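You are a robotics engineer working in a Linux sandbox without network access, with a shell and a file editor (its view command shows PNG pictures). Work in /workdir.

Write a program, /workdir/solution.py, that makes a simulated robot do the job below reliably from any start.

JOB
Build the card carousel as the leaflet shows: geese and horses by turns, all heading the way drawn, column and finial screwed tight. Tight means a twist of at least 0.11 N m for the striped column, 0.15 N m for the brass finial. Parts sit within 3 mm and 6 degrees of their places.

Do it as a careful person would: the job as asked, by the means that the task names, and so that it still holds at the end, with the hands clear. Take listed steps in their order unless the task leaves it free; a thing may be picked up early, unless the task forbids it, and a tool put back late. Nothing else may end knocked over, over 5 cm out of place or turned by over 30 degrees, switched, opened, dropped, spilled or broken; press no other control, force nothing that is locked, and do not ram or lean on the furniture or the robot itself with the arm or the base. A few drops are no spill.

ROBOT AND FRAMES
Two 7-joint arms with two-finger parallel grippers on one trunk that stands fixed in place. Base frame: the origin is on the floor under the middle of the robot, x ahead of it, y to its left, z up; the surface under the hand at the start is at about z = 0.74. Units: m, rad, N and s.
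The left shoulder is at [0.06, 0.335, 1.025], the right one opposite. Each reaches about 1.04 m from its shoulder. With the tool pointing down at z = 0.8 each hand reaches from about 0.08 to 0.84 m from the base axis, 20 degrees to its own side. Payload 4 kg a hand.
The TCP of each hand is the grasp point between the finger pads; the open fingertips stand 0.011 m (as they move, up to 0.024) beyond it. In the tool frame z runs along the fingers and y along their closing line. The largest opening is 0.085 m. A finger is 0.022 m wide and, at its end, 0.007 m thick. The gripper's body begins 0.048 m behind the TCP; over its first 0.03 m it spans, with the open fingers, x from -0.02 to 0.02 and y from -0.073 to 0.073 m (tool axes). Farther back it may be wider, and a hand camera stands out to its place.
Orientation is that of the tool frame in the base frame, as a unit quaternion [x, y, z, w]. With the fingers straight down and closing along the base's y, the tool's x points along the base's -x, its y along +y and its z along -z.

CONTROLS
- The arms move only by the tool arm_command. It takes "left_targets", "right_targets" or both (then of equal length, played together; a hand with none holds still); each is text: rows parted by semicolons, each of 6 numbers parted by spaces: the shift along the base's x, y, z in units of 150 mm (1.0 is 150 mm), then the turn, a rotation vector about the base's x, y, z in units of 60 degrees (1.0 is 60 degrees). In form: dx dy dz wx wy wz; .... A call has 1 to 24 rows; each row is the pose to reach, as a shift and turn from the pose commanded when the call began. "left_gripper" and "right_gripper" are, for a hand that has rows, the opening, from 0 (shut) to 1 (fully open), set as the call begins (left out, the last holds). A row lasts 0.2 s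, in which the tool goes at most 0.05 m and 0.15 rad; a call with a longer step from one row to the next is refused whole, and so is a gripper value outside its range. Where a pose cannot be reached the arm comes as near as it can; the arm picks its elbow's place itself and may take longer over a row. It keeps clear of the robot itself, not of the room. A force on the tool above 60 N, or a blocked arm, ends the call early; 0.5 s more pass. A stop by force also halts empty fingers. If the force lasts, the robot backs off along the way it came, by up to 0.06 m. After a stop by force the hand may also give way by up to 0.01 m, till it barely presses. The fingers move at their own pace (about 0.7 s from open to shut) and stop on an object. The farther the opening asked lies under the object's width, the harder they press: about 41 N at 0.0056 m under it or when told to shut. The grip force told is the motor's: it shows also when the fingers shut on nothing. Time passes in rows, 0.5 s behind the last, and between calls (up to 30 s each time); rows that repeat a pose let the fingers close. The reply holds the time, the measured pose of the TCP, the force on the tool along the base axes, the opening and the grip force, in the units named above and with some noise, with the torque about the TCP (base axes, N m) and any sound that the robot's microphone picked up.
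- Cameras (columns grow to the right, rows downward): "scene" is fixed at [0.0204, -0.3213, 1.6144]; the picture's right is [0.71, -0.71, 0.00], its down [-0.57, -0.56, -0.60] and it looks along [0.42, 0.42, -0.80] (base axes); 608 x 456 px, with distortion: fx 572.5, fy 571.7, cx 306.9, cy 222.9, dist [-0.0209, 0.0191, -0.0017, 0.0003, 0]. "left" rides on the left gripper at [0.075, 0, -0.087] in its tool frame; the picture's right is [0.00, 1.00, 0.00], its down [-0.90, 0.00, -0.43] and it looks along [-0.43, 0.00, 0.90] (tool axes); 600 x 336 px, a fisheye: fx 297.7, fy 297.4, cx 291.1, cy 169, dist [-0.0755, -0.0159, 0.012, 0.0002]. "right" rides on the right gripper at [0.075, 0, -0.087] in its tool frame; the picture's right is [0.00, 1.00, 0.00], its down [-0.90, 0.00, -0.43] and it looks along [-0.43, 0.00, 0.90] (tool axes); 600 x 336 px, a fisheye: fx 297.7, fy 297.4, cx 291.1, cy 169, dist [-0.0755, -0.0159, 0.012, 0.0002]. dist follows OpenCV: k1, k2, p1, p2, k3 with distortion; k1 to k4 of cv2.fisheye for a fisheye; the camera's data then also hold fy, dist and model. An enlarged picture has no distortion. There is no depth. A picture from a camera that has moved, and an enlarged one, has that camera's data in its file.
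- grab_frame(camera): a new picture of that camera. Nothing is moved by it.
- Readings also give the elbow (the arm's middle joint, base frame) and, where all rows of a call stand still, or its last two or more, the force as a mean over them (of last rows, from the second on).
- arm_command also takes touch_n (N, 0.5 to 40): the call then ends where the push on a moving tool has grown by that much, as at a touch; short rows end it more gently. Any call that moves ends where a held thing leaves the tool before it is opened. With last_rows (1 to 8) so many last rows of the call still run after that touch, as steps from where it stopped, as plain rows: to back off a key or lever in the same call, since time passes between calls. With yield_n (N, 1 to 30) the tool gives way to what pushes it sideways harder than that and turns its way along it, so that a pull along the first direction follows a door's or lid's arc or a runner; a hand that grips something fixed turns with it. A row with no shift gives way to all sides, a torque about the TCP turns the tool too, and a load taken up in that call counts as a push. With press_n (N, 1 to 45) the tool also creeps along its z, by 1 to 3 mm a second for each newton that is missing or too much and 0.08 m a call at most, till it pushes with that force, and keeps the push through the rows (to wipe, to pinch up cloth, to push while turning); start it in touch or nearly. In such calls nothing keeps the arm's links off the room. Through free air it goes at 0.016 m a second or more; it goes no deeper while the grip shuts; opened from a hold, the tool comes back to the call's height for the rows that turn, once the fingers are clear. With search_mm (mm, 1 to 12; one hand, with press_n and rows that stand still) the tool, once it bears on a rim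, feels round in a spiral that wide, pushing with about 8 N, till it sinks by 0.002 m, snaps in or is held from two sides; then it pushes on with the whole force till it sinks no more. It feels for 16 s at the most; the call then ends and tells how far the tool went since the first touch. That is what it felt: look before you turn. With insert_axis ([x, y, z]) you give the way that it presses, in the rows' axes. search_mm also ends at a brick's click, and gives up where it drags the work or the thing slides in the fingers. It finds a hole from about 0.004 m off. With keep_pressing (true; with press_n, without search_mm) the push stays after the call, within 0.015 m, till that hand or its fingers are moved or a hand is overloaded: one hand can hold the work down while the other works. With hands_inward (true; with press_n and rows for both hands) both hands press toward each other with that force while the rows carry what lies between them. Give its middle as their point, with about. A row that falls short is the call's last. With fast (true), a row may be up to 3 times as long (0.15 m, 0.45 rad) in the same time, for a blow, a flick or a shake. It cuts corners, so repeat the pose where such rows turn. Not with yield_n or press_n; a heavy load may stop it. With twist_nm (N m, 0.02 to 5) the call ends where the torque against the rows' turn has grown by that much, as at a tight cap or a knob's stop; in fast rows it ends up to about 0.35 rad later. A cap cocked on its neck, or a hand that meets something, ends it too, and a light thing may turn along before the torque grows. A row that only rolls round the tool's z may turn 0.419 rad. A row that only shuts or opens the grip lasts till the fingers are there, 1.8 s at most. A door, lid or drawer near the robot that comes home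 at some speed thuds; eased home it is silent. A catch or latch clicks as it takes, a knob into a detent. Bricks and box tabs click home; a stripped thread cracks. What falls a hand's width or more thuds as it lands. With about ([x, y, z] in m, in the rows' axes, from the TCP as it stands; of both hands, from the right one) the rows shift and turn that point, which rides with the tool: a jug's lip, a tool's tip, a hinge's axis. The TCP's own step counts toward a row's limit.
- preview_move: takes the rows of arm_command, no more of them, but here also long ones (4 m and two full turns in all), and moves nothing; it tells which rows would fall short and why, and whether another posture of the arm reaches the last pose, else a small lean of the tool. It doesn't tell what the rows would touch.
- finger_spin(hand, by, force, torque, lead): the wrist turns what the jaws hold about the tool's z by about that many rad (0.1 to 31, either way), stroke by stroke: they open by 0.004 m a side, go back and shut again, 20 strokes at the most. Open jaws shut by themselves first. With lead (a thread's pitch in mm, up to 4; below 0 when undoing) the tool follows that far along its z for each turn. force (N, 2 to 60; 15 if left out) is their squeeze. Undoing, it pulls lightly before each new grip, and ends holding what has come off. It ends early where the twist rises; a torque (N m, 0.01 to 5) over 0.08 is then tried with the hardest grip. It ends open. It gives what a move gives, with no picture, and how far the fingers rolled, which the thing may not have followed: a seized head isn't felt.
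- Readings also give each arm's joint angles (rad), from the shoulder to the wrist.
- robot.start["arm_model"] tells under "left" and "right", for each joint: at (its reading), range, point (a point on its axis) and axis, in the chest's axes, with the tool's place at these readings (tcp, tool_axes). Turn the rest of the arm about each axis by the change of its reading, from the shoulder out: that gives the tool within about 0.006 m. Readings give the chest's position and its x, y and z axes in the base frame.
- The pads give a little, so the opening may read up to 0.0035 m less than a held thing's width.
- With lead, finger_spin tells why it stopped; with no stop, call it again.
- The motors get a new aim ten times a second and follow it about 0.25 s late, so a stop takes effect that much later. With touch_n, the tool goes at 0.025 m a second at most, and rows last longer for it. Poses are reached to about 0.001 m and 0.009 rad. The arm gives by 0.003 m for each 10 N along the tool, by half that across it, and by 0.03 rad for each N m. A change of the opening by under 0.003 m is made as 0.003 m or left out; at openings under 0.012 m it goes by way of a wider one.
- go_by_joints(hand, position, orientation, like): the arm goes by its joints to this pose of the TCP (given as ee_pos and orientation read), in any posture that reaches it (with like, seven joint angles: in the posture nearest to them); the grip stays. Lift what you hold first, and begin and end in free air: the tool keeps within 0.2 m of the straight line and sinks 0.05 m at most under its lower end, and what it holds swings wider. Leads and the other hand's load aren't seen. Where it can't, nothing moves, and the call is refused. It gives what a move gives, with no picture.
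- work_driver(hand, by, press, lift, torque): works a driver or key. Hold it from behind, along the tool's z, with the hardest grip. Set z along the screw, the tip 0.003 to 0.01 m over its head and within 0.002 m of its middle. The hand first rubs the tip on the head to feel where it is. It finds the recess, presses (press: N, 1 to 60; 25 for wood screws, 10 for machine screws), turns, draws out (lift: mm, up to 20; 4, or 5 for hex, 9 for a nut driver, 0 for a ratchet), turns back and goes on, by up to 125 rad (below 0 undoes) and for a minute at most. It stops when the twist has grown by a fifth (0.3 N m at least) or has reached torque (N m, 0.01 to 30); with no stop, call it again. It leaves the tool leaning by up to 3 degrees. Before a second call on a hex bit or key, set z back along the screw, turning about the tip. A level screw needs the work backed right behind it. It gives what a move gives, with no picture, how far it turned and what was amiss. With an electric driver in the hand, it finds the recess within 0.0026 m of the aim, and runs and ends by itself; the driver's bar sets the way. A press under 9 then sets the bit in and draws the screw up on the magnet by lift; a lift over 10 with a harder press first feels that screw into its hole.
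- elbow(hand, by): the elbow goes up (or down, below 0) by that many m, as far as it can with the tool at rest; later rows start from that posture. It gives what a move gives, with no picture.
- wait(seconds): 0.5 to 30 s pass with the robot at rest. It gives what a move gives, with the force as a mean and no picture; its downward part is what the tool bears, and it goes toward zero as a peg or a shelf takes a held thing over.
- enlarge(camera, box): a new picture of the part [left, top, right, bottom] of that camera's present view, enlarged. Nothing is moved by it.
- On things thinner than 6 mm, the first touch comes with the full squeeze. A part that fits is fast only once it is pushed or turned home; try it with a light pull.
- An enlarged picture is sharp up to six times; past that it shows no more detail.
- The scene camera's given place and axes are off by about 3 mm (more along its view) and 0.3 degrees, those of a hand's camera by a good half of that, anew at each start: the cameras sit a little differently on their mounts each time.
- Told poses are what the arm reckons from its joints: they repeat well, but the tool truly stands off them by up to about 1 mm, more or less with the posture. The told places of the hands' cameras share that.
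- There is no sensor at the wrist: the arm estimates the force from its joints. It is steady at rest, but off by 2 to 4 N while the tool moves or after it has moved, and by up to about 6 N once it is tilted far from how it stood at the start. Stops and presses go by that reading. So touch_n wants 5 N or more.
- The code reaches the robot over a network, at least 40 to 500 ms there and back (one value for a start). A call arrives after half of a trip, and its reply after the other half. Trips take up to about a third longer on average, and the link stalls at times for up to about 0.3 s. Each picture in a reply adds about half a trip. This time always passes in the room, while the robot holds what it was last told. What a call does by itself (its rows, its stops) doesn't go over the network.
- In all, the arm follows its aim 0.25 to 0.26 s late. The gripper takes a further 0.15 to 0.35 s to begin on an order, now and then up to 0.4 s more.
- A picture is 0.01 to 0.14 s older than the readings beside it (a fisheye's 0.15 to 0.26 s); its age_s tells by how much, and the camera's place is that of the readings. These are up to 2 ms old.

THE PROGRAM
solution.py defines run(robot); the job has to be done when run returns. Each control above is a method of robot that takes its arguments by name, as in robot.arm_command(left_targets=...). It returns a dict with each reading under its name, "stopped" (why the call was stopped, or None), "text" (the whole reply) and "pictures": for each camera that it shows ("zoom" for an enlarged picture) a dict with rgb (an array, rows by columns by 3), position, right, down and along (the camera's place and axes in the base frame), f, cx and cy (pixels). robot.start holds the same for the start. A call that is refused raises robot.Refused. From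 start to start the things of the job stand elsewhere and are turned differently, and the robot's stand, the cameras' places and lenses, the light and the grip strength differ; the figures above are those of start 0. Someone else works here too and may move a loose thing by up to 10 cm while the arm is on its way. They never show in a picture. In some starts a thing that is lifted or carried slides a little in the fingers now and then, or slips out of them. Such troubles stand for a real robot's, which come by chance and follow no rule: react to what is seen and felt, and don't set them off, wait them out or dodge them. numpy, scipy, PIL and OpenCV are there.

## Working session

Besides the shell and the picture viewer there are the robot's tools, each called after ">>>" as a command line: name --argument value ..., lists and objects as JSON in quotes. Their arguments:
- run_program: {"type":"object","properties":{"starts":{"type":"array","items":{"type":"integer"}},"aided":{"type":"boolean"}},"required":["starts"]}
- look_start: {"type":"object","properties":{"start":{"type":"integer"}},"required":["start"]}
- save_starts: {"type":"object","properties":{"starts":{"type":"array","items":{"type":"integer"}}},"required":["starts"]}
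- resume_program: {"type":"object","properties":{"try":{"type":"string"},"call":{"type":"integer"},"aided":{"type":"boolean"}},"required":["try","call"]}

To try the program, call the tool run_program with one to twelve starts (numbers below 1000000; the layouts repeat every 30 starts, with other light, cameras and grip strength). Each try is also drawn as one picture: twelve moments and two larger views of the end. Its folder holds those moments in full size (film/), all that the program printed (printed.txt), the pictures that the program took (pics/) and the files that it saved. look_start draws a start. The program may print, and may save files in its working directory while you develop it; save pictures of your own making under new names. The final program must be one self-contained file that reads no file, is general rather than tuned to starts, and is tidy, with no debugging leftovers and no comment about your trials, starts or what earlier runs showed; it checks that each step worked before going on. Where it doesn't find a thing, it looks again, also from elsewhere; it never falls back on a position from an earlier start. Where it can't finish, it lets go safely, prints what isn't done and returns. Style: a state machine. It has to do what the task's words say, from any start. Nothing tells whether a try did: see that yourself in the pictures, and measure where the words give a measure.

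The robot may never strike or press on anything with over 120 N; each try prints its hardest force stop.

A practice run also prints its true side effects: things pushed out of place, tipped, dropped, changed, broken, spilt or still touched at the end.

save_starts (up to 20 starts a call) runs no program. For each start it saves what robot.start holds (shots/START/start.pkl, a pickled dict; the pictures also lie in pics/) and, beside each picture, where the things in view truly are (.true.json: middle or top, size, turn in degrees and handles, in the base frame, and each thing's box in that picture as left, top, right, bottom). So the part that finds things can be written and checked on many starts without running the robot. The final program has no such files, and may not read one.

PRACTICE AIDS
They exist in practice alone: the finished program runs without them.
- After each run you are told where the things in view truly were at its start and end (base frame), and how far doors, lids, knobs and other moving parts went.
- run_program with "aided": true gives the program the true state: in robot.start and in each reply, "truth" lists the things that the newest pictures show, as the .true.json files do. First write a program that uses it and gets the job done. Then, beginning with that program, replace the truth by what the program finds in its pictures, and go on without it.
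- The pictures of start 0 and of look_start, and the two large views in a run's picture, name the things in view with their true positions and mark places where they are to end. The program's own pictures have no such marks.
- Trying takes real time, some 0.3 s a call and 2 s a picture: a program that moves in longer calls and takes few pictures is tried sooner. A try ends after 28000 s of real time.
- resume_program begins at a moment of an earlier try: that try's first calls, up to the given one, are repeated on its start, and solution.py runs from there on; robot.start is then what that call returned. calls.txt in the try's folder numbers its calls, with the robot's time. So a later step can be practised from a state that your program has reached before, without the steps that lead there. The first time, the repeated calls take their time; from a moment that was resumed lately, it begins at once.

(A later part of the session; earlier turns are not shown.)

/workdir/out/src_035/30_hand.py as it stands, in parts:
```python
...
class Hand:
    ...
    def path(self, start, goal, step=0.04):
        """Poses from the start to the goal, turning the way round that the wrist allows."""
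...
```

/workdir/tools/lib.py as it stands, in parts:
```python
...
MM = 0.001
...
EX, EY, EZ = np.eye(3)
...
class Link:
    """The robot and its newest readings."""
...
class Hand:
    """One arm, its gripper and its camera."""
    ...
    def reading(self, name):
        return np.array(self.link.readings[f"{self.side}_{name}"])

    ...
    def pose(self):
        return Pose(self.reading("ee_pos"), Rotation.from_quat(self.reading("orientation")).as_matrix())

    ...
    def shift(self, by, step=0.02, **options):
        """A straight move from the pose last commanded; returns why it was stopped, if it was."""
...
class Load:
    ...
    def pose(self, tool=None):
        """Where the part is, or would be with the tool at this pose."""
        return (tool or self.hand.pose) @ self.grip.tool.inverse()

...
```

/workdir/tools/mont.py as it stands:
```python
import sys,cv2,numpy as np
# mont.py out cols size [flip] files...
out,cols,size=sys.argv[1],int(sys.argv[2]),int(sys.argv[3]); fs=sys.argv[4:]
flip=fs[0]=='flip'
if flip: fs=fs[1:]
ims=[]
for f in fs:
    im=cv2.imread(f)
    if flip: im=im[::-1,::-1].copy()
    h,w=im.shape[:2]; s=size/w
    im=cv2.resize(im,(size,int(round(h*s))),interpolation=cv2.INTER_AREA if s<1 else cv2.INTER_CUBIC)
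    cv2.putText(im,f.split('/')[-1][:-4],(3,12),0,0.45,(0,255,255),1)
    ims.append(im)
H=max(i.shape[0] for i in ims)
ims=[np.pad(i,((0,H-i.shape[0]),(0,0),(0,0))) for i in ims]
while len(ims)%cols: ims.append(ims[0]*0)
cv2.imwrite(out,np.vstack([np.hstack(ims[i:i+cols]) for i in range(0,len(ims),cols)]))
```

```bash
cd /workdir && cat src/35_room.py | sed -n 1,170p
```

```text
# ---------------------------------------------------------------- the room

def on_sheet(*places):
    """Points of the leaflet, from millimetres to the right of its middle and up from its foot."""
    return np.array([(up * np.sin(LEAFLET_LEAN), -right, up * np.cos(LEAFLET_LEAN)) for right, up in places]) * MM


def sectors(first):
    """Points in every other sector of the striped disc that the leaflet shows."""
    return on_sheet(*[(127 + 24 * np.cos(a), 50 + 24 * np.sin(a)) for a in degrees(first, 360, 60)])


def mat_border(margin):
    """Points along the mat's long sides and along its ends, outside it by the margin."""
    x, y = MAT_HALF + margin
    return (np.concatenate([line((s * x, -y, 0), (s * x, y, 0), 10)[:, 0] for s in (-1, 1)]),
            np.concatenate([line((-x, s * y, 0), (x, s * y, 0), 6)[:, 0] for s in (-1, 1)]))


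MAT_PATCHES = ([Patch("green", points, 0.9) for points in mat_border(-6 * MM)]
               + [Patch("green", points, wanted=False) for points in mat_border(6 * MM)])
LEAFLET_PATCHES = [Patch("red", sectors(15), 0.8), Patch("white wood", sectors(45), 0.8),
                   Patch("red pink", on_sheet((-24, 59), (51, 152)), 0.6),
                   Patch("yellow green", on_sheet((-24, 30), (-151, 115), (-50, 115), (51, 115)), 0.7),
                   Patch("white wood", on_sheet(*[(right, up) for right in (-195, -108, 30, 190) for up in (16, 90)]))]
LEAFLET = Prism(0, LEAFLET_LENGTH, half=(30 * MM, LEAFLET_HALF_WIDTH), x=30 * MM)
SHEET = Pose(R=turn(LEAFLET_LEAN * EY))
HOLDER = Prism(0, 13 * MM, 11 * MM)
BESIDE_THE_MAT = [(Pose(side * (MAT_HALF[1] + 0.37) * EY), Prism(0, 0.12, half=(0.4, 0.3))) for side in (-1, 1)]
FAR = 50 * MM
LOW_FLOORS = ((MAT_Z + TABLE_Z) / 2, MAT_Z + 8 * MM)  # under a part that has fallen, flat or propped
HIGH_FLOORS = {BASE: BASE_TOP, DECK: DECK_TOP + 2 * MM, CANOPY: CANOPY_TOP - 26 * MM}  # the same on the carousel


@dataclass(eq=False)
class Part:
    kind: Kind
    pose: Pose = None      # None while it has not been seen
    mounted: bool = False  # put into its seat
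    turned: float = 0.0    # down its thread
    tight: bool = False
    checked: bool = False  # seen to sit in its seat

    @property
    def middle(self):
        return self.pose.point(self.kind.middle)

    @property
    def top(self):
        return self.pose.point(self.kind.surface)[:, 2].max()

    @property
    def lying(self):
        return self.pose.lean > 45 * DEG


@dataclass
class Load:
    """A part in a hand."""
    hand: Hand
    part: Part
    grip: Grip
    source: Pose       # where it was taken from
    goal: Pose = None  # where it is being put

    @property
    def taken_lying(self):
        return self.source.lean > 45 * DEG

    def pose(self, tool=None):
        """Where the part is, or would be with the tool at this pose."""
        return (tool or self.hand.pose) @ self.grip.tool.inverse()

    def place_at(self, pose, tool=None):
        """Notes that the part is at this pose."""
        self.grip = replace(self.grip, tool=pose.inverse() @ (tool or self.hand.pose))


class Room:
    """Where everything is thought to be."""

    def __init__(self):
        self.parts = [Part(BASE, mounted=True, checked=True)] + [Part(kind) for kind in STEPS]
        self.mat = self.leaflet = None
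        self.carousel = Pose()  # on its axis at z = 0, turned as the deck is
        self.holders = []
        self.load = None
        self.leads = []      # further poses at which the survey may have seen the sought part
        self.left_at = None  # where that part has left the hand
        self.blanks = []     # points at which it was not found
        self.bumps = []      # poses that a hand could not get down to

    def mounted(self, *kinds):
        return [part for part in self.parts if part.mounted and (part.kind in kinds or not kinds)]

    def loose(self, kind):
        return [part for part in self.parts if part.kind is kind and not part.mounted]

    def to_do(self):
        """The kinds of the parts that are not yet in their places, in the leaflet's order."""
        return [part.kind for part in self.parts if not part.checked]

    def load_of(self, hand):
        return self.load if self.load and self.load.hand is hand else None

    def add_to_carousel(self, part, pose):
        part.pose, part.mounted = pose, True
        if part.kind is DECK:
            self.carousel = Pose(self.carousel.p, pose.R)

    def move_carousel(self, pose):
        for part in self.mounted():
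            part.pose = pose @ self.carousel.inverse() @ (part.pose or Pose(part.kind.seat * EZ))
        self.carousel = pose

    def on_mat(self, points, margin=0.0):
        return (np.abs(self.mat.inverse().point(points)[..., :2]) < MAT_HALF + margin).all(-1)

    def over_floor(self, points):
        """The least height of the points above mat and table."""
        return (points[..., 2] - np.where(self.on_mat(points, 4 * MM), MAT_Z, TABLE_Z)).min()

    def gap(self, points, without=()):
        """The least distance of the points from everything that stands on the table, up to FAR."""
        if self.mat is None:
            return FAR
        points = points[points[:, 2] < TABLE_Z + LEAFLET_LENGTH + FAR]
        low, high = points.min(0, initial=np.inf) - FAR, points.max(0, initial=-np.inf) + FAR
        solids = [(self.leaflet @ SHEET, LEAFLET)] + [(self.mat @ pose, solid) for pose, solid in BESIDE_THE_MAT]
        solids += [(holder, HOLDER) for holder in self.holders if HOLDER_TOP > low[2]]
        for part in self.standing_about():
            if part not in without and (np.maximum(low - part.middle, part.middle - high) < part.kind.size).all():
                solids += [(part.pose, solid) for solid in part.kind.solids]
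        return min(solid.distance((points - pose.p) @ pose.R).min(initial=FAR) for pose, solid in solids)

    def standing_about(self):
        """The parts that have been seen and are not in a hand."""
        return [part for part in self.parts if part.pose and not (self.load and self.load.part is part)]

    def read(self, survey, sought):
        """Takes from a survey where the mat, the leaflet, the carousel and the loose parts are.

        The larger parts are placed first. The sought part, if there is one, may also have fallen.
        """
        if self.mat is None:
            self.read_furniture(survey)
        self.read_carousel(survey)
        loose = [part for part in self.parts if not part.mounted and not (self.load and self.load.part is part)]
        for part in loose:
            part.pose = None
        for kind in sorted({part.kind for part in loose}, key=lambda kind: (-kind.size, kind.name)):
            lying = kind.fallen(8 * DEG, LOW_FLOORS[:1]) if kind is COLUMN else []
            spotted = self.spot(survey, kind, kind.patches, kind.standing(10 * DEG) + lying, self.on_table)
            for part in loose:
                if part.kind is kind and part is not sought and spotted:
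                    part.pose = spotted.pop(0)[1]
            if sought in loose and sought.kind is kind:
                self.leads = self.leads_for(survey, kind, spotted)
                sought.pose = self.leads.pop(0) if self.leads else None
        if not self.holders:
            self.holders = [Pose(at_height(part.pose.p, MAT_Z)) for part in self.parts
                            if part.pose and part.kind in (WASHER, GOOSE, HORSE, FLAG)]

    def spot(self, survey, kind, patches, attitudes, region):
        """Where a loose part may be, as (merit, pose), best first; a place that a bulky part takes up counts less."""
        bulky = [(part.pose, solid) for part in self.standing_about() if not part.kind.foot
                 for solid in part.kind.solids]
```

```bash
cd /workdir && ls runs | tail -30; cat runs/051_start95/printed.txt | head -60; sed -n 885,985p runs/051_start95/calls.txt | tr '\n' ';' | cut -c1-5000
```

```text
046_start57
046_start58
046_start59
047_start54
048_start54
049_start62
049_start63
049_start64
049_start68
049_start74
049_start88
050_start63
050_start68
050_start73
050_start89
051_start90
051_start91
051_start95
051_start96
051_start97
051_start99
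052_start99
053_start99
054_start99
055_start99
056_start99
057_start99
058_start99
059_start99
060_start99
PICK: the left hand was stopped on its way up: stopped in row 7 (left hand): the held thing left the tool; the commanded pose is now the measured one
MOUNT: the right arm did not get through: stopped in row 9 (right hand): the held thing left the tool; the commanded pose is now the measured one
MOUNT: the finial does not go into its seat
MOUNT: the left arm did not get through: stopped in row 12 (left hand): the held thing left the tool; the commanded pose is now the measured one
RELAY: the right arm did not get through: out of reach
SURVEY: no clear way for the right hand
SURVEY: no clear way for the right hand
SURVEY: no clear way for the right hand
SURVEY: no clear way for the right hand
SURVEY: no clear way for the right hand
SURVEY: no clear way for the right hand
FINISH: no clear way for the right hand
FINISH: no clear way for the right hand
Not done: finial, flag
885 1184.5 s preview_move;886 1185.9 s arm_command;887 1186.1 s preview_move;888 1190.6 s arm_command;889 1190.7 s enlarge;890 1191.8 s arm_command;891 1194.0 s arm_command;892 1195.2 s arm_command;893 1197.2 s arm_command;894 1197.3 s preview_move;895 1197.3 s preview_move;896 1197.5 s preview_move;897 1198.7 s arm_command;898 1200.5 s arm_command;899 1200.5 s enlarge;900 1200.8 s enlarge;901 1201.0 s preview_move;902 1202.1 s arm_command;903 1202.2 s enlarge;904 1202.7 s grab_frame;905 1204.3 s arm_command;906 1204.4 s grab_frame;907 1206.0 s arm_command;908 1206.1 s grab_frame;909 1208.3 s arm_command;910 1210.1 s arm_command;911 1212.1 s arm_command;912 1212.2 s preview_move;913 1212.3 s preview_move;914 1212.4 s preview_move;915 1217.6 s arm_command;916 1217.7 s enlarge;917 1217.9 s enlarge;918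 1218.1 s preview_move;919 1219.3 s arm_command;920 1219.4 s enlarge;921 1219.8 s grab_frame;922 1221.5 s arm_command;923 1221.5 s grab_frame;924 1223.2 s arm_command;925 1223.2 s grab_frame;926 1224.8 s arm_command;927 1224.9 s grab_frame;928 1226.6 s arm_command;929 1226.6 s grab_frame;930 1228.2 s arm_command;931 1228.3 s grab_frame;932 1229.9 s arm_command;933 1230.0 s grab_frame;934 1231.7 s arm_command;935 1233.8 s arm_command;936 1235.8 s arm_command;937 1235.9 s preview_move;938 1236.0 s preview_move;939 1236.1 s preview_move;940 1239.0 s arm_command;941 1239.1 s enlarge;942 1239.4 s enlarge;943 1239.6 s preview_move;944 1240.8 s arm_command;945 1240.8 s enlarge;946 1241.3 s grab_frame;947 1243.0 s arm_command;948 1243.0 s grab_frame;949 1244.7 s arm_command;950 1244.7 s grab_frame;951 1247.0 s arm_command;952 1248.7 s arm_command;953 1250.7 s arm_command;954 1250.8 s preview_move;955 1250.8 s preview_move;956 1250.9 s preview_move;957 1253.9 s arm_command;958 1254.0 s enlarge;959 1254.2 s enlarge;960 1254.4 s preview_move;961 1255.6 s arm_command;962 1255.7 s enlarge;963 1256.2 s grab_frame;964 1257.8 s arm_command;965 1257.9 s grab_frame;966 1259.5 s arm_command;967 1259.6 s grab_frame;968 1261.5 s arm_command;969 1263.4 s arm_command;970 1265.4 s arm_command;971 1266.8 s arm_command;972 1266.8 s preview_move;973 1271.8 s arm_command;974 1271.9 s preview_move;975 1272.0 s preview_move;976 1274.8 s arm_command;977 1276.2 s arm_command;978 1276.3 s grab_frame;979 1276.4 s preview_move;980 1276.5 s preview_move;981 1278.8 s arm_command;982 1278.9 s grab_frame;983 1279.0 s preview_move;984 1279.1 s preview_move;985 1280.9 s arm_command;
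```

```bash
cd /workdir && cat tools/xj.py; cat > solution.py <<'F'
import sys,os; sys.path.insert(0,'/workdir/tools')
import lib
from lib import *
np.set_printoptions(precision=2,suppress=True,linewidth=200)
def run(robot):
    r=robot.wait(seconds=0.5)
    link=Link.__new__(Link); link.robot=robot; link.readings=r
    def hand(side):
        h=Hand.__new__(Hand); h.link,h.side,h.sense,h.astray,h.mount_error=link,side,1 if side=='left' else -1,False,np.zeros(6); return h
    L,R=hand('left'),hand('right')
    def show(tag):
        s=robot.grab_frame(camera='scene'); pic=s['pictures']['scene']
        print(tag,'L',L.pose.p*1000,'z',L.pose.R[:,2],'x',L.pose.R[:,0],'w',L.width*1000,'F',L.reading('ft_force'))
        for t in s.get('truth') or []:
            if t['name'].split()[-1] in('finial','column','canopy','base'): print('   ',t)
        p=L.pose.p-[0,0,.02]-pic['position']; u=np.array([p@pic['right'],p@pic['down']])/(p@pic['along'])*pic['f']+[pic['cx'],pic['cy']]
        z=robot.enlarge(camera='scene',box=[int(u[0]-45),int(u[1]-45),int(u[0]+45),int(u[1]+45)])
        cv2.imwrite('x_%s_scene.png'%tag,z['pictures']['zoom']['rgb'][...,::-1])
        z=robot.enlarge(camera='left',box=[291-70,235-70,291+70,235+70])
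        cv2.imwrite('x_%s_left.png'%tag,z['pictures']['zoom']['rgb'][...,::-1])
    show('a')
    print(L.shift(-13.5*MM*EZ,1.3*MM,touch_n=6)); show('b')
    print(L.shift(-10*MM*EZ,1.3*MM,touch_n=8)); show('c')
F
```

```text
import sys,os; sys.path.insert(0,'/workdir/tools')
from lib import *
np.set_printoptions(precision=1,suppress=True,linewidth=220)
class X:
    def __init__(s,robot,side='left'):
        s.link=Link(robot); h=s.h=Hand.__new__(Hand); h.link=s.link; h.side=side; h.sense=1 if side=='left' else -1; h.astray=False
        s.f=open('log.txt','w'); s.start=h.pose; s.grip=FINIAL.grips[0]; s.last=None; s.fy=None; s.tot=0
    def show(s,tag,stop=None):
        r=s.link.readings; T=r.get('truth') or []; by=lambda *n:[t for t in T if t['name'].split()[-1] in n]
        fi,ba,de=by('finial'),by('base'),by('deck')
        if fi and ba:
            y=fi[0]['yaw']-ba[0]['yaw']
            if s.fy is not None: s.tot+=(s.fy-y+100)%360-100
            s.fy=y
        print('%-8s a%4d ba %s de %s fig %s p %s F %s Tz %.2f %s'%(tag,s.tot,ba and '%d/%d/%d'%(ba[0]['centre'][2]*1000+.5,ba[0]['yaw'],ba[0]['tilt']),de and '%d/%d'%(de[0]['yaw'],de[0]['tilt']),''.join('%x'%min(t['tilt'],15) for t in by('goose','horse')),(s.h.pose.p-s.start.p)*1000,s.h.reading('ft_force'),s.h.reading('ft_torque')[2],'STOP' if stop else ''),file=s.f,flush=True)
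    def back(s):
        h=s.h; h.grip(s.grip.opening); s.show('open'); h.roll((s.start.yaw-h.pose.yaw+.3)%(2*np.pi)-.3,.4); h.move(s.start)
    def run_down(s,last=168):
        for k in range(6):
            s.h.grip(0); s.h.roll(-(180 if k<5 else last)*DEG,.16,press_n=4); s.back()
```

>>> resume_program --try "051_start95" --call 908 --aided true

```text
start 95: the program ran to its end; ended at 1213 s after 12 calls; force stops 0; side effects: cr finial is still touched; picture: runs/061_start95/film.png
truly, at the start (base frame, m): carousel base middle [0.499, -0.036, 0.78], turned -92.0 degrees; plastic washer middle [0.338, 0.104, 0.759], turned -92.0 degrees; carousel deck middle [0.332, 0.234, 0.762], turned -161.0 degrees; carousel goose middle [0.469, -0.19, 0.801], turned -92.0 degrees; carousel horse middle [0.467, -0.265, 0.801], turned -92.0 degrees; carousel goose middle [0.545, -0.342, 0.801], turned -92.0 degrees; carousel horse middle [0.549, -0.193, 0.801], turned -92.0 degrees; carousel goose middle [0.547, -0.267, 0.801], turned -92.0 degrees; carousel horse middle [0.465, -0.34, 0.801], turned -92.0 degrees; striped canopy middle [0.573, 0.218, 0.773], turned 5.0 degrees; pennant flag middle [0.356, -0.284, 0.777], turned -92.0 degrees; striped column middle [0.665, 0.024, 0.755], turned 144.0 degrees; brass finial middle [0.41, -0.226, 0.762], turned -170.0 degrees; carousel project board middle [0.444, -0.034, 0.751], turned -92.0 degrees; tree layer middle [0.576, -0.615, 0.799], turned -90.0 degrees; scalloped mount middle [0.624, -0.615, 0.799], turned -90.0 degrees
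truly, at the end (base frame, m): carousel base middle [0.501, -0.035, 0.78], turned -111.0 degrees; carousel deck middle [0.501, -0.035, 0.786], turned 71.0 degrees; carousel goose middle [0.462, -0.07, 0.824], turned -49.0 degrees; carousel horse middle [0.451, -0.019, 0.824], turned -110.0 degrees; carousel goose middle [0.491, 0.016, 0.824], turned -169.0 degrees; carousel goose middle [0.55, -0.053, 0.824], turned 71.0 degrees; carousel horse middle [0.511, -0.086, 0.824], turned 10.0 degrees; striped canopy middle [0.501, -0.035, 0.896], turned -87.0 degrees; pennant flag middle [0.356, -0.285, 0.777], turned -92.0 degrees; striped column middle [0.501, -0.035, 0.865], turned 103.0 degrees; brass finial middle [0.502, -0.036, 0.943], turned -21.0 degrees; carousel project board middle [0.444, -0.034, 0.751], turned -92.0 degrees; tree layer middle [0.576, -0.615, 0.799], turned -90.0 degrees; carousel leaflet middle [0.803, -0.02, 0.873], turned -95.0 degrees; battery light bar middle [0.529, -0.615, 0.757], turned -90.0 degrees; scalloped mount middle [0.624, -0.615, 0.799], turned -90.0 degrees
a L [501.9 -36.7 959.5] z [-0. -0. -1.] x [ 1.   -0.03  0.  ] w 23.7 F [ 1.1  1.1 -1.5]
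    {'name': 'carousel base', 'centre': [0.501, -0.035, 0.78], 'size': [0.152, 0.152, 0.063], 'yaw': -111.0, 'tilt': 0, 'foot_top_z': [0.749, 0.812]}
    {'name': 'striped canopy', 'centre': [0.501, -0.035, 0.896], 'size': [0.156, 0.156, 0.048], 'yaw': -87.0, 'tilt': 0, 'foot_top_z': [0.872, 0.92]}
    {'name': 'striped column', 'centre': [0.501, -0.035, 0.865], 'size': [0.03, 0.03, 0.131], 'yaw': 103.0, 'tilt': 0, 'foot_top_z': [0.8, 0.931]}
    {'name': 'brass finial', 'centre': [0.502, -0.037, 0.948], 'size': [0.024, 0.024, 0.027], 'yaw': -20.0, 'tilt': 0, 'foot_top_z': [0.935, 0.962]}
stopped in row 8 (left hand): the force on the tool changed by as much as was asked; the commanded pose now lies on the row's line, as far along as the tool got
b L [501.5 -36.1 954.7] z [-0. -0. -1.] x [ 1.   -0.03  0.  ] w 23.7 F [ 1.1  1.4 -0.4]
    {'name': 'carousel base', 'centre': [0.501, -0.035, 0.78], 'size': [0.152, 0.152, 0.063], 'yaw': -111.0, 'tilt': 0, 'foot_top_z': [0.749, 0.812]}
    {'name': 'striped canopy', 'centre': [0.501, -0.035, 0.896], 'size': [0.156, 0.156, 0.048], 'yaw': -87.0, 'tilt': 0, 'foot_top_z': [0.872, 0.92]}
    {'name': 'striped column', 'centre': [0.501, -0.035, 0.865], 'size': [0.03, 0.03, 0.131], 'yaw': 103.0, 'tilt': 0, 'foot_top_z': [0.8, 0.931]}
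    {'name': 'brass finial', 'centre': [0.502, -0.036, 0.943], 'size': [0.024, 0.024, 0.027], 'yaw': -20.0, 'tilt': 0, 'foot_top_z': [0.93, 0.957]}
stopped in row 7 (left hand): the force on the tool changed by as much as was asked; the commanded pose now lies on the row's line, as far along as the tool got
c L [501.8 -36.2 953.9] z [-0. -0. -1.] x [ 1.   -0.03  0.  ] w 23.7 F [ 0.8  2.6 -1.8]
    {'name': 'carousel base', 'centre': [0.501, -0.035, 0.78], 'size': [0.152, 0.152, 0.063], 'yaw': -111.0, 'tilt': 0, 'foot_top_z': [0.749, 0.812]}
    {'name': 'striped canopy', 'centre': [0.501, -0.035, 0.896], 'size': [0.156, 0.156, 0.048], 'yaw': -87.0, 'tilt': 0, 'foot_top_z': [0.872, 0.92]}
    {'name': 'striped column', 'centre': [0.501, -0.035, 0.865], 'size': [0.03, 0.03, 0.131], 'yaw': 103.0, 'tilt': 0, 'foot_top_z': [0.8, 0.931]}
    {'name': 'brass finial', 'centre': [0.502, -0.036, 0.943], 'size': [0.024, 0.024, 0.027], 'yaw': -21.0, 'tilt': 5, 'foot_top_z': [0.928, 0.958]}
```

```bash
cd /workdir && python tools/mont.py out/m.png 3 500 runs/061_start95/x_{a,b,c}_scene.png runs/061_start95/x_{a,b,c}_left.png
```

```text
(no output)
```

View /workdir/out/m.png

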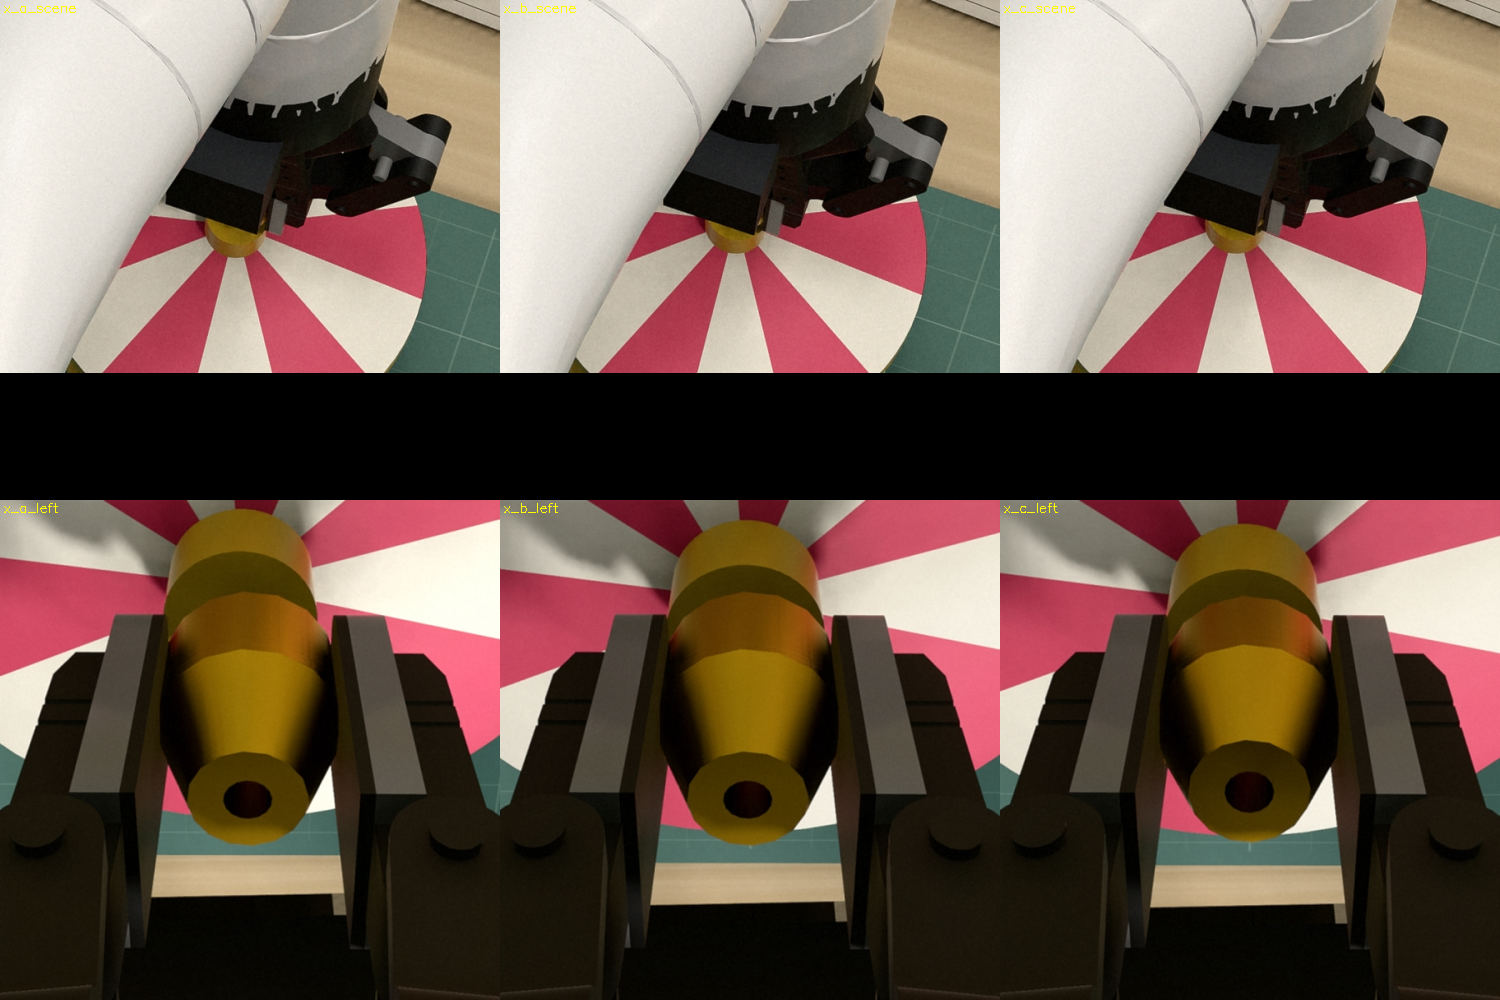

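```bash
cd /workdir && ls runs/051_start95/pics | wc -l; ls runs/051_start95/pics | tail -120 | grep png | tr '\n' ' '; cat runs/051_start95/pics/$(ls runs/051_start95/pics | grep zoom.json | tail -1); sed -n 1,75p src/10_vision.py; cat tools/off.py
```

```text
478
758_zoom.png 759_zoom.png 763_zoom.png 767_zoom.png 768_zoom.png 773_zoom.png 779_zoom.png 783_zoom.png 789_zoom.png 800_zoom.png 801_zoom.png 805_zoom.png 806_left.png 808_left.png 810_left.png 812_left.png 814_left.png 816_left.png 818_left.png 828_zoom.png 829_zoom.png 835_zoom.png 841_zoom.png 845_zoom.png 851_zoom.png 868_left.png 872_left.png 876_left.png 880_left.png 887_right.png 892_right.png 896_right.png 900_right.png 904_zoom.png 908_zoom.png 914_zoom.png 922_zoom.png 923_right.png 925_right.png 927_right.png 934_zoom.png 939_zoom.png 947_zoom.png 957_zoom.png 958_zoom.png 961_zoom.png 962_left.png 964_left.png 966_left.png 974_zoom.png 975_zoom.png 978_zoom.png 979_left.png 981_left.png 983_left.png 985_left.png 987_left.png 989_left.png 991_left.png 999_zoom.png {"position": [0.4711, -0.0588, 1.0552], "right": [-0.9732, -0.2301, -0.0096], "down": [-0.2113, 0.8755, 0.4346], "along": [-0.0916, 0.425, -0.9005], "f": 414.9, "cx": 440.0, "cy": 370.2, "age_s": 0.233}

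# ---------------------------------------------------------------- pictures

def through_fisheye(local, distortion):
    """Where points in a fisheye camera's axes are seen, in focal lengths from the picture's middle."""
    angle = np.minimum(np.arctan2(np.hypot(local[..., 0], local[..., 1]), local[..., 2]), 1.4)
    bent = angle * np.polyval(np.append(distortion[::-1], 1), angle ** 2)
    return bent[..., None] * unit(local[..., :2] + 1e-9)


class View:
    """A picture of a hand's camera, whole (a fisheye) or enlarged, with the poses of camera and tool."""

    def __init__(self, picture, mount_error):
        self.rgb = picture["rgb"].astype(np.float32)
        axes = np.array([picture["right"], picture["down"], picture["along"]]).T
        self.told = Pose(picture["position"], Rotation.from_matrix(axes).as_matrix())
        self.tool = self.told @ CAMERA.inverse()
        self.f = picture["f"]
        self.middle = np.array([picture["cx"], picture["cy"]])
        self.fisheye = picture["dist"] if picture.get("model") == "fisheye" else None
        self.set_mount(mount_error)

    def set_mount(self, mount_error):
        self.camera = self.told.nudged(mount_error)
        self.eye = self.camera.p

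    def project(self, points):
        local = (np.asarray(points) - self.eye) @ self.camera.R
        if self.fisheye is not None:
            return self.f * through_fisheye(local, self.fisheye) + self.middle
        return self.f * local[..., :2] / np.maximum(local[..., 2:], 1e-3) + self.middle

    def pixels_per_metre(self, point):
        return self.f / max((point - self.eye) @ self.camera.R[:, 2], 1e-3)

    def sample(self, pixels, image=None):
        """The values at these pixels; NaN outside the picture."""
        image = self.rgb if image is None else image
        flat = np.asarray(pixels, np.float32).reshape(-1, 2)
        padded = np.pad(flat, ((0, -len(flat) % 1024), (0, 0))).reshape(-1, 1024, 2)
        values = cv2.remap(image, padded, None, cv2.INTER_LINEAR, borderValue=(np.nan,) * 4)
        return values.reshape((-1,) + image.shape[2:])[:len(flat)].reshape(np.shape(pixels)[:-1] + image.shape[2:])

    def colours(self, points):
        return self.sample(self.project(points))

    def blind(self, points):
        """Takes out of the picture what lies behind the body that these points span."""
        ahead = points[(points - self.eye) @ self.camera.R[:, 2] > 10 * MM]
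        hidden = np.zeros(self.rgb.shape[:2], np.uint8)
        if len(ahead) > 2:
            cv2.fillConvexPoly(hidden, cv2.convexHull(self.project(ahead).astype(np.int32)), 1)
        self.rgb[hidden > 0] = np.nan


# ---------------------------------------------------------------- outlines
# An outline is an array (n, 2, 3): points on the edges of a part, each with its edge's direction.
# A shape is a function that gives a part's outline as an eye sees it, both in the part's frame.

def arc(centre, radius, count, start=0.0, end=2 * np.pi):
    angle = start + (np.arange(count) + 0.5) * (end - start) / count
    outward = np.stack([np.cos(angle), np.sin(angle), 0 * angle], 1)
    return np.stack([np.asarray(centre) + radius * outward, np.cross(EZ, outward)], 1)


def circle(z, radius, count):
    return arc(z * EZ, radius, count)


def line(a, b, count):
    a, b = np.asarray(a, float), np.asarray(b, float)
    share = (np.arange(count)[:, None] + 0.5) / count
    return np.stack([a + share * (b - a), np.tile(unit(b - a), (count, 1))], 1)
# offline helpers without hooks
import sys,glob,pickle,time,os; sys.path.insert(0,'/workdir/tools'); os.chdir('/workdir')
import lib
from lib import *
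np.set_printoptions(precision=1,suppress=True,linewidth=200)
KINDS={k.name:k for k in [BASE]+STEPS}
def thaw(v):
    v.raw=cv2.imdecode(v.raw,1); v.rgb=v.raw.astype(np.float32)
    v.rgb[np.unpackbits(v.nan)[:v.rgb[...,0].size].reshape(v.rgb.shape[:2])>0]=np.nan; return v
def unpack(path):
    v,f,p=pickle.load(open(path,'rb'))[:3]; return ([thaw(x) for x in v] if isinstance(v,list) else thaw(v)),f,p
def overlay(v,shape,*poses):
    im=np.nan_to_num(getattr(v,'raw',v.rgb)).astype(float); im[np.isnan(v.rgb[...,0])]*=[.6,.6,1.5]
    im=(255*(im.clip(0,255)/255)**.75).astype(np.uint8)[...,::-1].copy()
    for pose,c in zip(poses,[(255,0,255),(0,255,255),(255,255,0)]):
        for u in v.project(seen_outline(shape,pose,v)[:,0]): cv2.circle(im,tuple(int(x) for x in np.round(u*8).clip(-1e5,1e5)),10,c,-1,cv2.LINE_AA,3)
    return im
def sheet(ims,cols,size,path='/workdir/out/a.png'):
    ims=[cv2.resize(i,(size,size*i.shape[0]//i.shape[1]),interpolation=cv2.INTER_AREA) for i in ims]; ims+=[np.zeros_like(ims[0])]*(-len(ims)%cols)
    cv2.imwrite(path,np.vstack([np.hstack(ims[k:k+cols]) for k in range(0,len(ims),cols)]))
```

```bash
cd /workdir && sed -n 150,266p src/10_vision.py; grep -n "def shaft_shape" -A12 src/20_shapes.py;  grep -n "def finial_shape" -A12 src/20_shapes.py; grep -n "def canopy_shape" -A12 src/20_shapes.py; grep -n "def carousel_shape" -B8 -A14 src/35_room.py
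```

```text
                + np.array([-1.5, 0, 1.5])[:, None] * along[:, None, None])
        profile = np.sqrt(view.sample(grid).mean(2) + 8)
        slope = np.linalg.norm(gaussian_filter1d(profile, 2, axis=1, order=1), axis=2)[:, 4:-4]
        steps = steps[4:-4]
        self.in_view = np.isfinite(slope).all(1)
        slope = np.nan_to_num(slope)
        peak = (slope[:, 1:-1] >= slope[:, :-2]) & (slope[:, 1:-1] > slope[:, 2:])
        merit = peak * np.minimum(slope[:, 1:-1], 0.5) * (1 - 0.5 * (steps[1:-1] / reach) ** 2)
        best, rows = merit.argmax(1) + 1, np.arange(len(pixels))
        before, top, after = (slope[rows, best + k] for k in (-1, 0, 1))
        offset = steps[best] + 0.25 * (before - after) / np.minimum(before - 2 * top + after, -1e-9)
        self.found = self.in_view & peak.any(1) & (top > 0.05)
        self.pixels = pixels + np.where(self.found, offset, 0)[:, None] * self.normals

    def misfit(self, view, outline):
        return ((view.project(outline[:, 0]) - self.pixels) * self.normals).sum(1)[self.found]


def softened(misfits):
    """Misfits for a sum of squares in which those far above 1 count for little."""
    return np.sign(misfits) * np.sqrt(np.log1p(misfits ** 2))


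def fit(views, shape, pose, freedom, frame):
    """Fits a part's outline to the edges close by.

    freedom holds how far the pose may be off, as three shifts and three turns in the frame's axes
    and about its origin. Several views may each be a little off, as the arm's told poses are.
    Returns the pose and the share of the outline that has an edge on it.
    """
    free = np.flatnonzero(freedom)
    in_frame, slack = frame.inverse() @ pose, 0.15 * MM * (len(views) > 1)

    def posed(values):
        six = np.zeros(6)
        six[free] = values[:len(free)] * freedom[free]
        return frame.nudged(six) @ in_frame

    def as_seen(values):
        pose, slips = posed(values), slack * values[len(free):].reshape(-1, 2)
        return [pose.shifted(view.camera.R[:, :2] @ slip) for view, slip in zip(views, slips)]

    def misfits(values):
        return np.concatenate([edge.misfit(view, placed(outline, pose))
                               for view, outline, edge, pose in zip(views, outlines, edges, as_seen(values))])

    values, scale = np.zeros(len(free) + 2 * len(views)), np.mean([view.pixels_per_metre(pose.p) for view in views])
    for reach in (1.5 * MM, 0.7 * MM, 0.4 * MM):
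        span, poses = max(2.0, np.ceil(reach * scale)), as_seen(values)
        outlines = [shape(pose.inverse().point(view.eye)) for view, pose in zip(views, poses)]
        edges = [Edges(view, placed(outline, pose), span) for view, outline, pose in zip(views, outlines, poses)]
        noise = max(0.5, 0.2 * span)
        values = least_squares(lambda x: np.append(softened(misfits(x) / noise), x), values, max_nfev=25).x
    on_edge = np.abs(misfits(values)) < max(0.9, 0.2 * MM * scale)
    return posed(values), on_edge.sum() / sum(max(e.in_view.sum(), 0.6 * len(e.in_view)) for e in edges)


class Slopes:
    """A picture's changes of colour, blurred over a length at some point."""

    def __init__(self, view, point, length):
        self.view = view
        blur = max(1.0, length * view.pixels_per_metre(point))
        smooth = cv2.GaussianBlur(np.sqrt(np.nan_to_num(view.rgb) + 8), (0, 0), blur)
        hidden = cv2.dilate(np.isnan(view.rgb[..., :1]).astype(np.uint8), np.ones((2 * int(blur) + 1,) * 2))
        smooth[hidden > 0] = np.nan
        self.across, self.down = (cv2.Sobel(smooth, cv2.CV_32F, dx, 1 - dx) * blur / 8 for dx in (1, 0))

    def along(self, outline, poses):
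        """How well the outline lies on edges at each of the stacked poses, from 0 to 1."""
        points, directions = (outline[:, k] @ poses.R.transpose(0, 2, 1) for k in (0, 1))
        pixels, _, normals = image_normals(self.view, poses.p[:, None] + points, directions)
        slope = (self.view.sample(pixels, self.across) * normals[..., :1]
                 + self.view.sample(pixels, self.down) * normals[..., 1:])
        strength = np.nan_to_num(np.sqrt(dot(slope, slope)), nan=0.05)
        return (strength / (strength + 0.3)).mean(1)


def find(views, shape, guess, spans, frame=None, blank=None):
    """Finds a part by its outline; returns its pose and the share of the outline that has an edge on it.

    spans holds how far the guess may be off, as three shifts and three turns in the axes of the frame
    (or of the guess) and about its origin. blank is a further outline, on which no edges should lie.
    A swarm of poses is sifted on ever sharper pictures, and the best of them is fitted.
    """
    frame, spans = frame or guess, np.asarray(spans, float)
    in_frame, random = frame.inverse() @ guess, np.random.default_rng(0)
    size = np.linalg.norm(in_frame.point(shape(guess.inverse().point(views[0].eye))[:, 0]), axis=1).max()
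    sweeps = spans * np.repeat([1, 0.6 * size], 3)
    free = np.flatnonzero(spans)
    count = 30 * int(np.clip(np.prod(sweeps[free] / (2.5 * MM)), 10 * len(free), 150))
    coarse = min((np.prod(2 * sweeps[free]) / count) ** (1 / len(free)), 4 * MM)
    swarm, best = random.uniform(-1, 1, (count, 6)), guess
    for step in np.geomspace(coarse, min(coarse, 0.4 * MM), 2 * len(free)):
        poses = Pose(frame.point(swarm[:, :3] * spans[:3]), frame.R @ turns(swarm[:, 3:] * spans[3:])) @ in_frame
        scores = np.zeros(count)
        for view in views:
            slopes, eye = Slopes(view, frame.p, step / 2), best.inverse().point(view.eye)
            scores += slopes.along(shape(eye)[::1 + (step > MM)], poses)
            scores -= 0.4 * slopes.along(blank(eye), poses) if blank else 0
        fittest = np.argsort(-scores)[:count // 30]
        best, swarm = poses[fittest[0]], np.tile(swarm[fittest], (30, 1))
        steps = random.normal(size=(count, 6)) * step / np.maximum(sweeps, step)
        steps[:len(fittest)] = 0
        swarm = np.clip(swarm + steps * random.uniform(0, 1.5, (count, 1)), -1, 1)
        leaps = np.arange(2 * count // 3, count)
        swarm[leaps, random.choice(free, len(leaps))] = random.uniform(-1, 1, len(leaps))
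    return fit(views, shape, best, np.minimum(spans / 2, np.repeat([3 * MM, 3 * DEG], 3)), best @ in_frame.inverse())


def grid(step, *spans):
    """Shifts on a grid that reaches to either side along each of the spanning vectors."""
    shifts = np.zeros((1, 3))
    for span in spans:
        count = round(np.linalg.norm(span) / step)
        shifts = (shifts[:, None] + np.arange(-count, count + 1)[:, None] * step * unit(span)).reshape(-1, 3)
    return shifts
10:def shaft_shape(eye):
11-    """The tip of the spindle or of the column's rod, with the origin at its end."""
12-    return np.concatenate([circle(-SHAFT_BEVEL, SHAFT_RADIUS, 20), flanks(eye, SHAFT_RADIUS, -10 * MM, -2 * MM, 8)])
13-
14-
15-def washer_shape(eye):
16-    return np.concatenate([circle(WASHER_HEIGHT, WASHER_RADIUS, 40), circle(WASHER_HEIGHT, BORE_RADIUS, 16)])
17-
18-
19-def slot_shape(eye):
20-    """A slot in the deck, in the frame of the figure that stands in it."""
21-    corners = np.array([(1, 1), (-1, 1), (-1, -1), (1, -1), (1, 1)]) * [SLOT_LENGTH / 2, SLOT_WIDTH / 2]
22-    return polygon(np.column_stack([corners, np.full(5, TAB_LENGTH)]), 2 * MM)
57:def finial_shape(eye):
58-    top_seen, narrowing = steepness(eye, FINIAL_HEIGHT) > 0.3, FINIAL_RADIUS - FINIAL_TOP_RADIUS
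59-    return np.concatenate([rim(eye, 0, FINIAL_RADIUS, 14, -1), flanks(eye, FINIAL_RADIUS, 0, FINIAL_WAIST, 6),
60-                           flanks(eye, FINIAL_RADIUS, FINIAL_WAIST, FINIAL_HEIGHT, 6, narrowing),
61-                           rim(eye, FINIAL_HEIGHT, FINIAL_TOP_RADIUS, 10),
62-                           circle(FINIAL_HEIGHT, FINIAL_BORE, 12)[:12 * top_seen]])
63-
64-
65-def in_plane(*corners):
66-    """Points in the plane of a flat part, from millimetres along its x and z."""
67-    return np.array([(x, 0, z) for x, z in corners]) * MM
68-
69-
47:def canopy_shape(eye):
48-    return np.concatenate([circle(CANOPY_RIM, CANOPY_RADIUS, 70), circle(CANOPY_HEIGHT, CANOPY_HUB_RADIUS, 24),
49-                           circle(CANOPY_HEIGHT, BORE_RADIUS, 12)])
50-
51-
52-def socket_shape(eye):
53-    """The finial's top with the hole for the flag, with the origin in the hole's mouth."""
54-    return np.concatenate([circle(0, FINIAL_TOP_RADIUS, 20), circle(0, FINIAL_BORE, 16)])
55-
56-
57-def finial_shape(eye):
58-    top_seen, narrowing = steepness(eye, FINIAL_HEIGHT) > 0.3, FINIAL_RADIUS - FINIAL_TOP_RADIUS
59-    return np.concatenate([rim(eye, 0, FINIAL_RADIUS, 14, -1), flanks(eye, FINIAL_RADIUS, 0, FINIAL_WAIST, 6),
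231-
232-    def on_carousel(self, points):
233-        return np.linalg.norm((points - self.carousel.p)[..., :2], axis=-1) < BASE_RADIUS + 20 * MM
234-
235-    def widest(self):
236-        """The kind of the uppermost disc of the carousel."""
237-        return self.mounted(BASE, DECK, CANOPY)[-1].kind
238-
239:    def carousel_shape(self):
240-        """The outlines of what is seen of the carousel from above, in the frame of its uppermost disc."""
241-        widest, last = self.widest(), [part.kind for part in self.mounted() if part.kind not in FIGURES][-1]
242-        shapes = [raised(disc_shape if kind is DECK else kind.shape, kind.seat - widest.seat)
243-                  for kind in dict.fromkeys([widest, last])]
244-        if widest is DECK:
245-            taken = self.riders()
246-            shapes += [moved(lower_pole_shape if k in taken else slot_shape, seat) for k, seat in enumerate(SEATS)]
247-        return joined(*shapes)
248-
249-    def riders(self):
250-        """The kinds of the mounted figures, by the numbers of their seats."""
251-        return {round(bearing(self.carousel.inverse().point(part.pose.p)) / DECK.period) % len(SEATS): part.kind
252-                for part in self.mounted(*FIGURES)}
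253-
```

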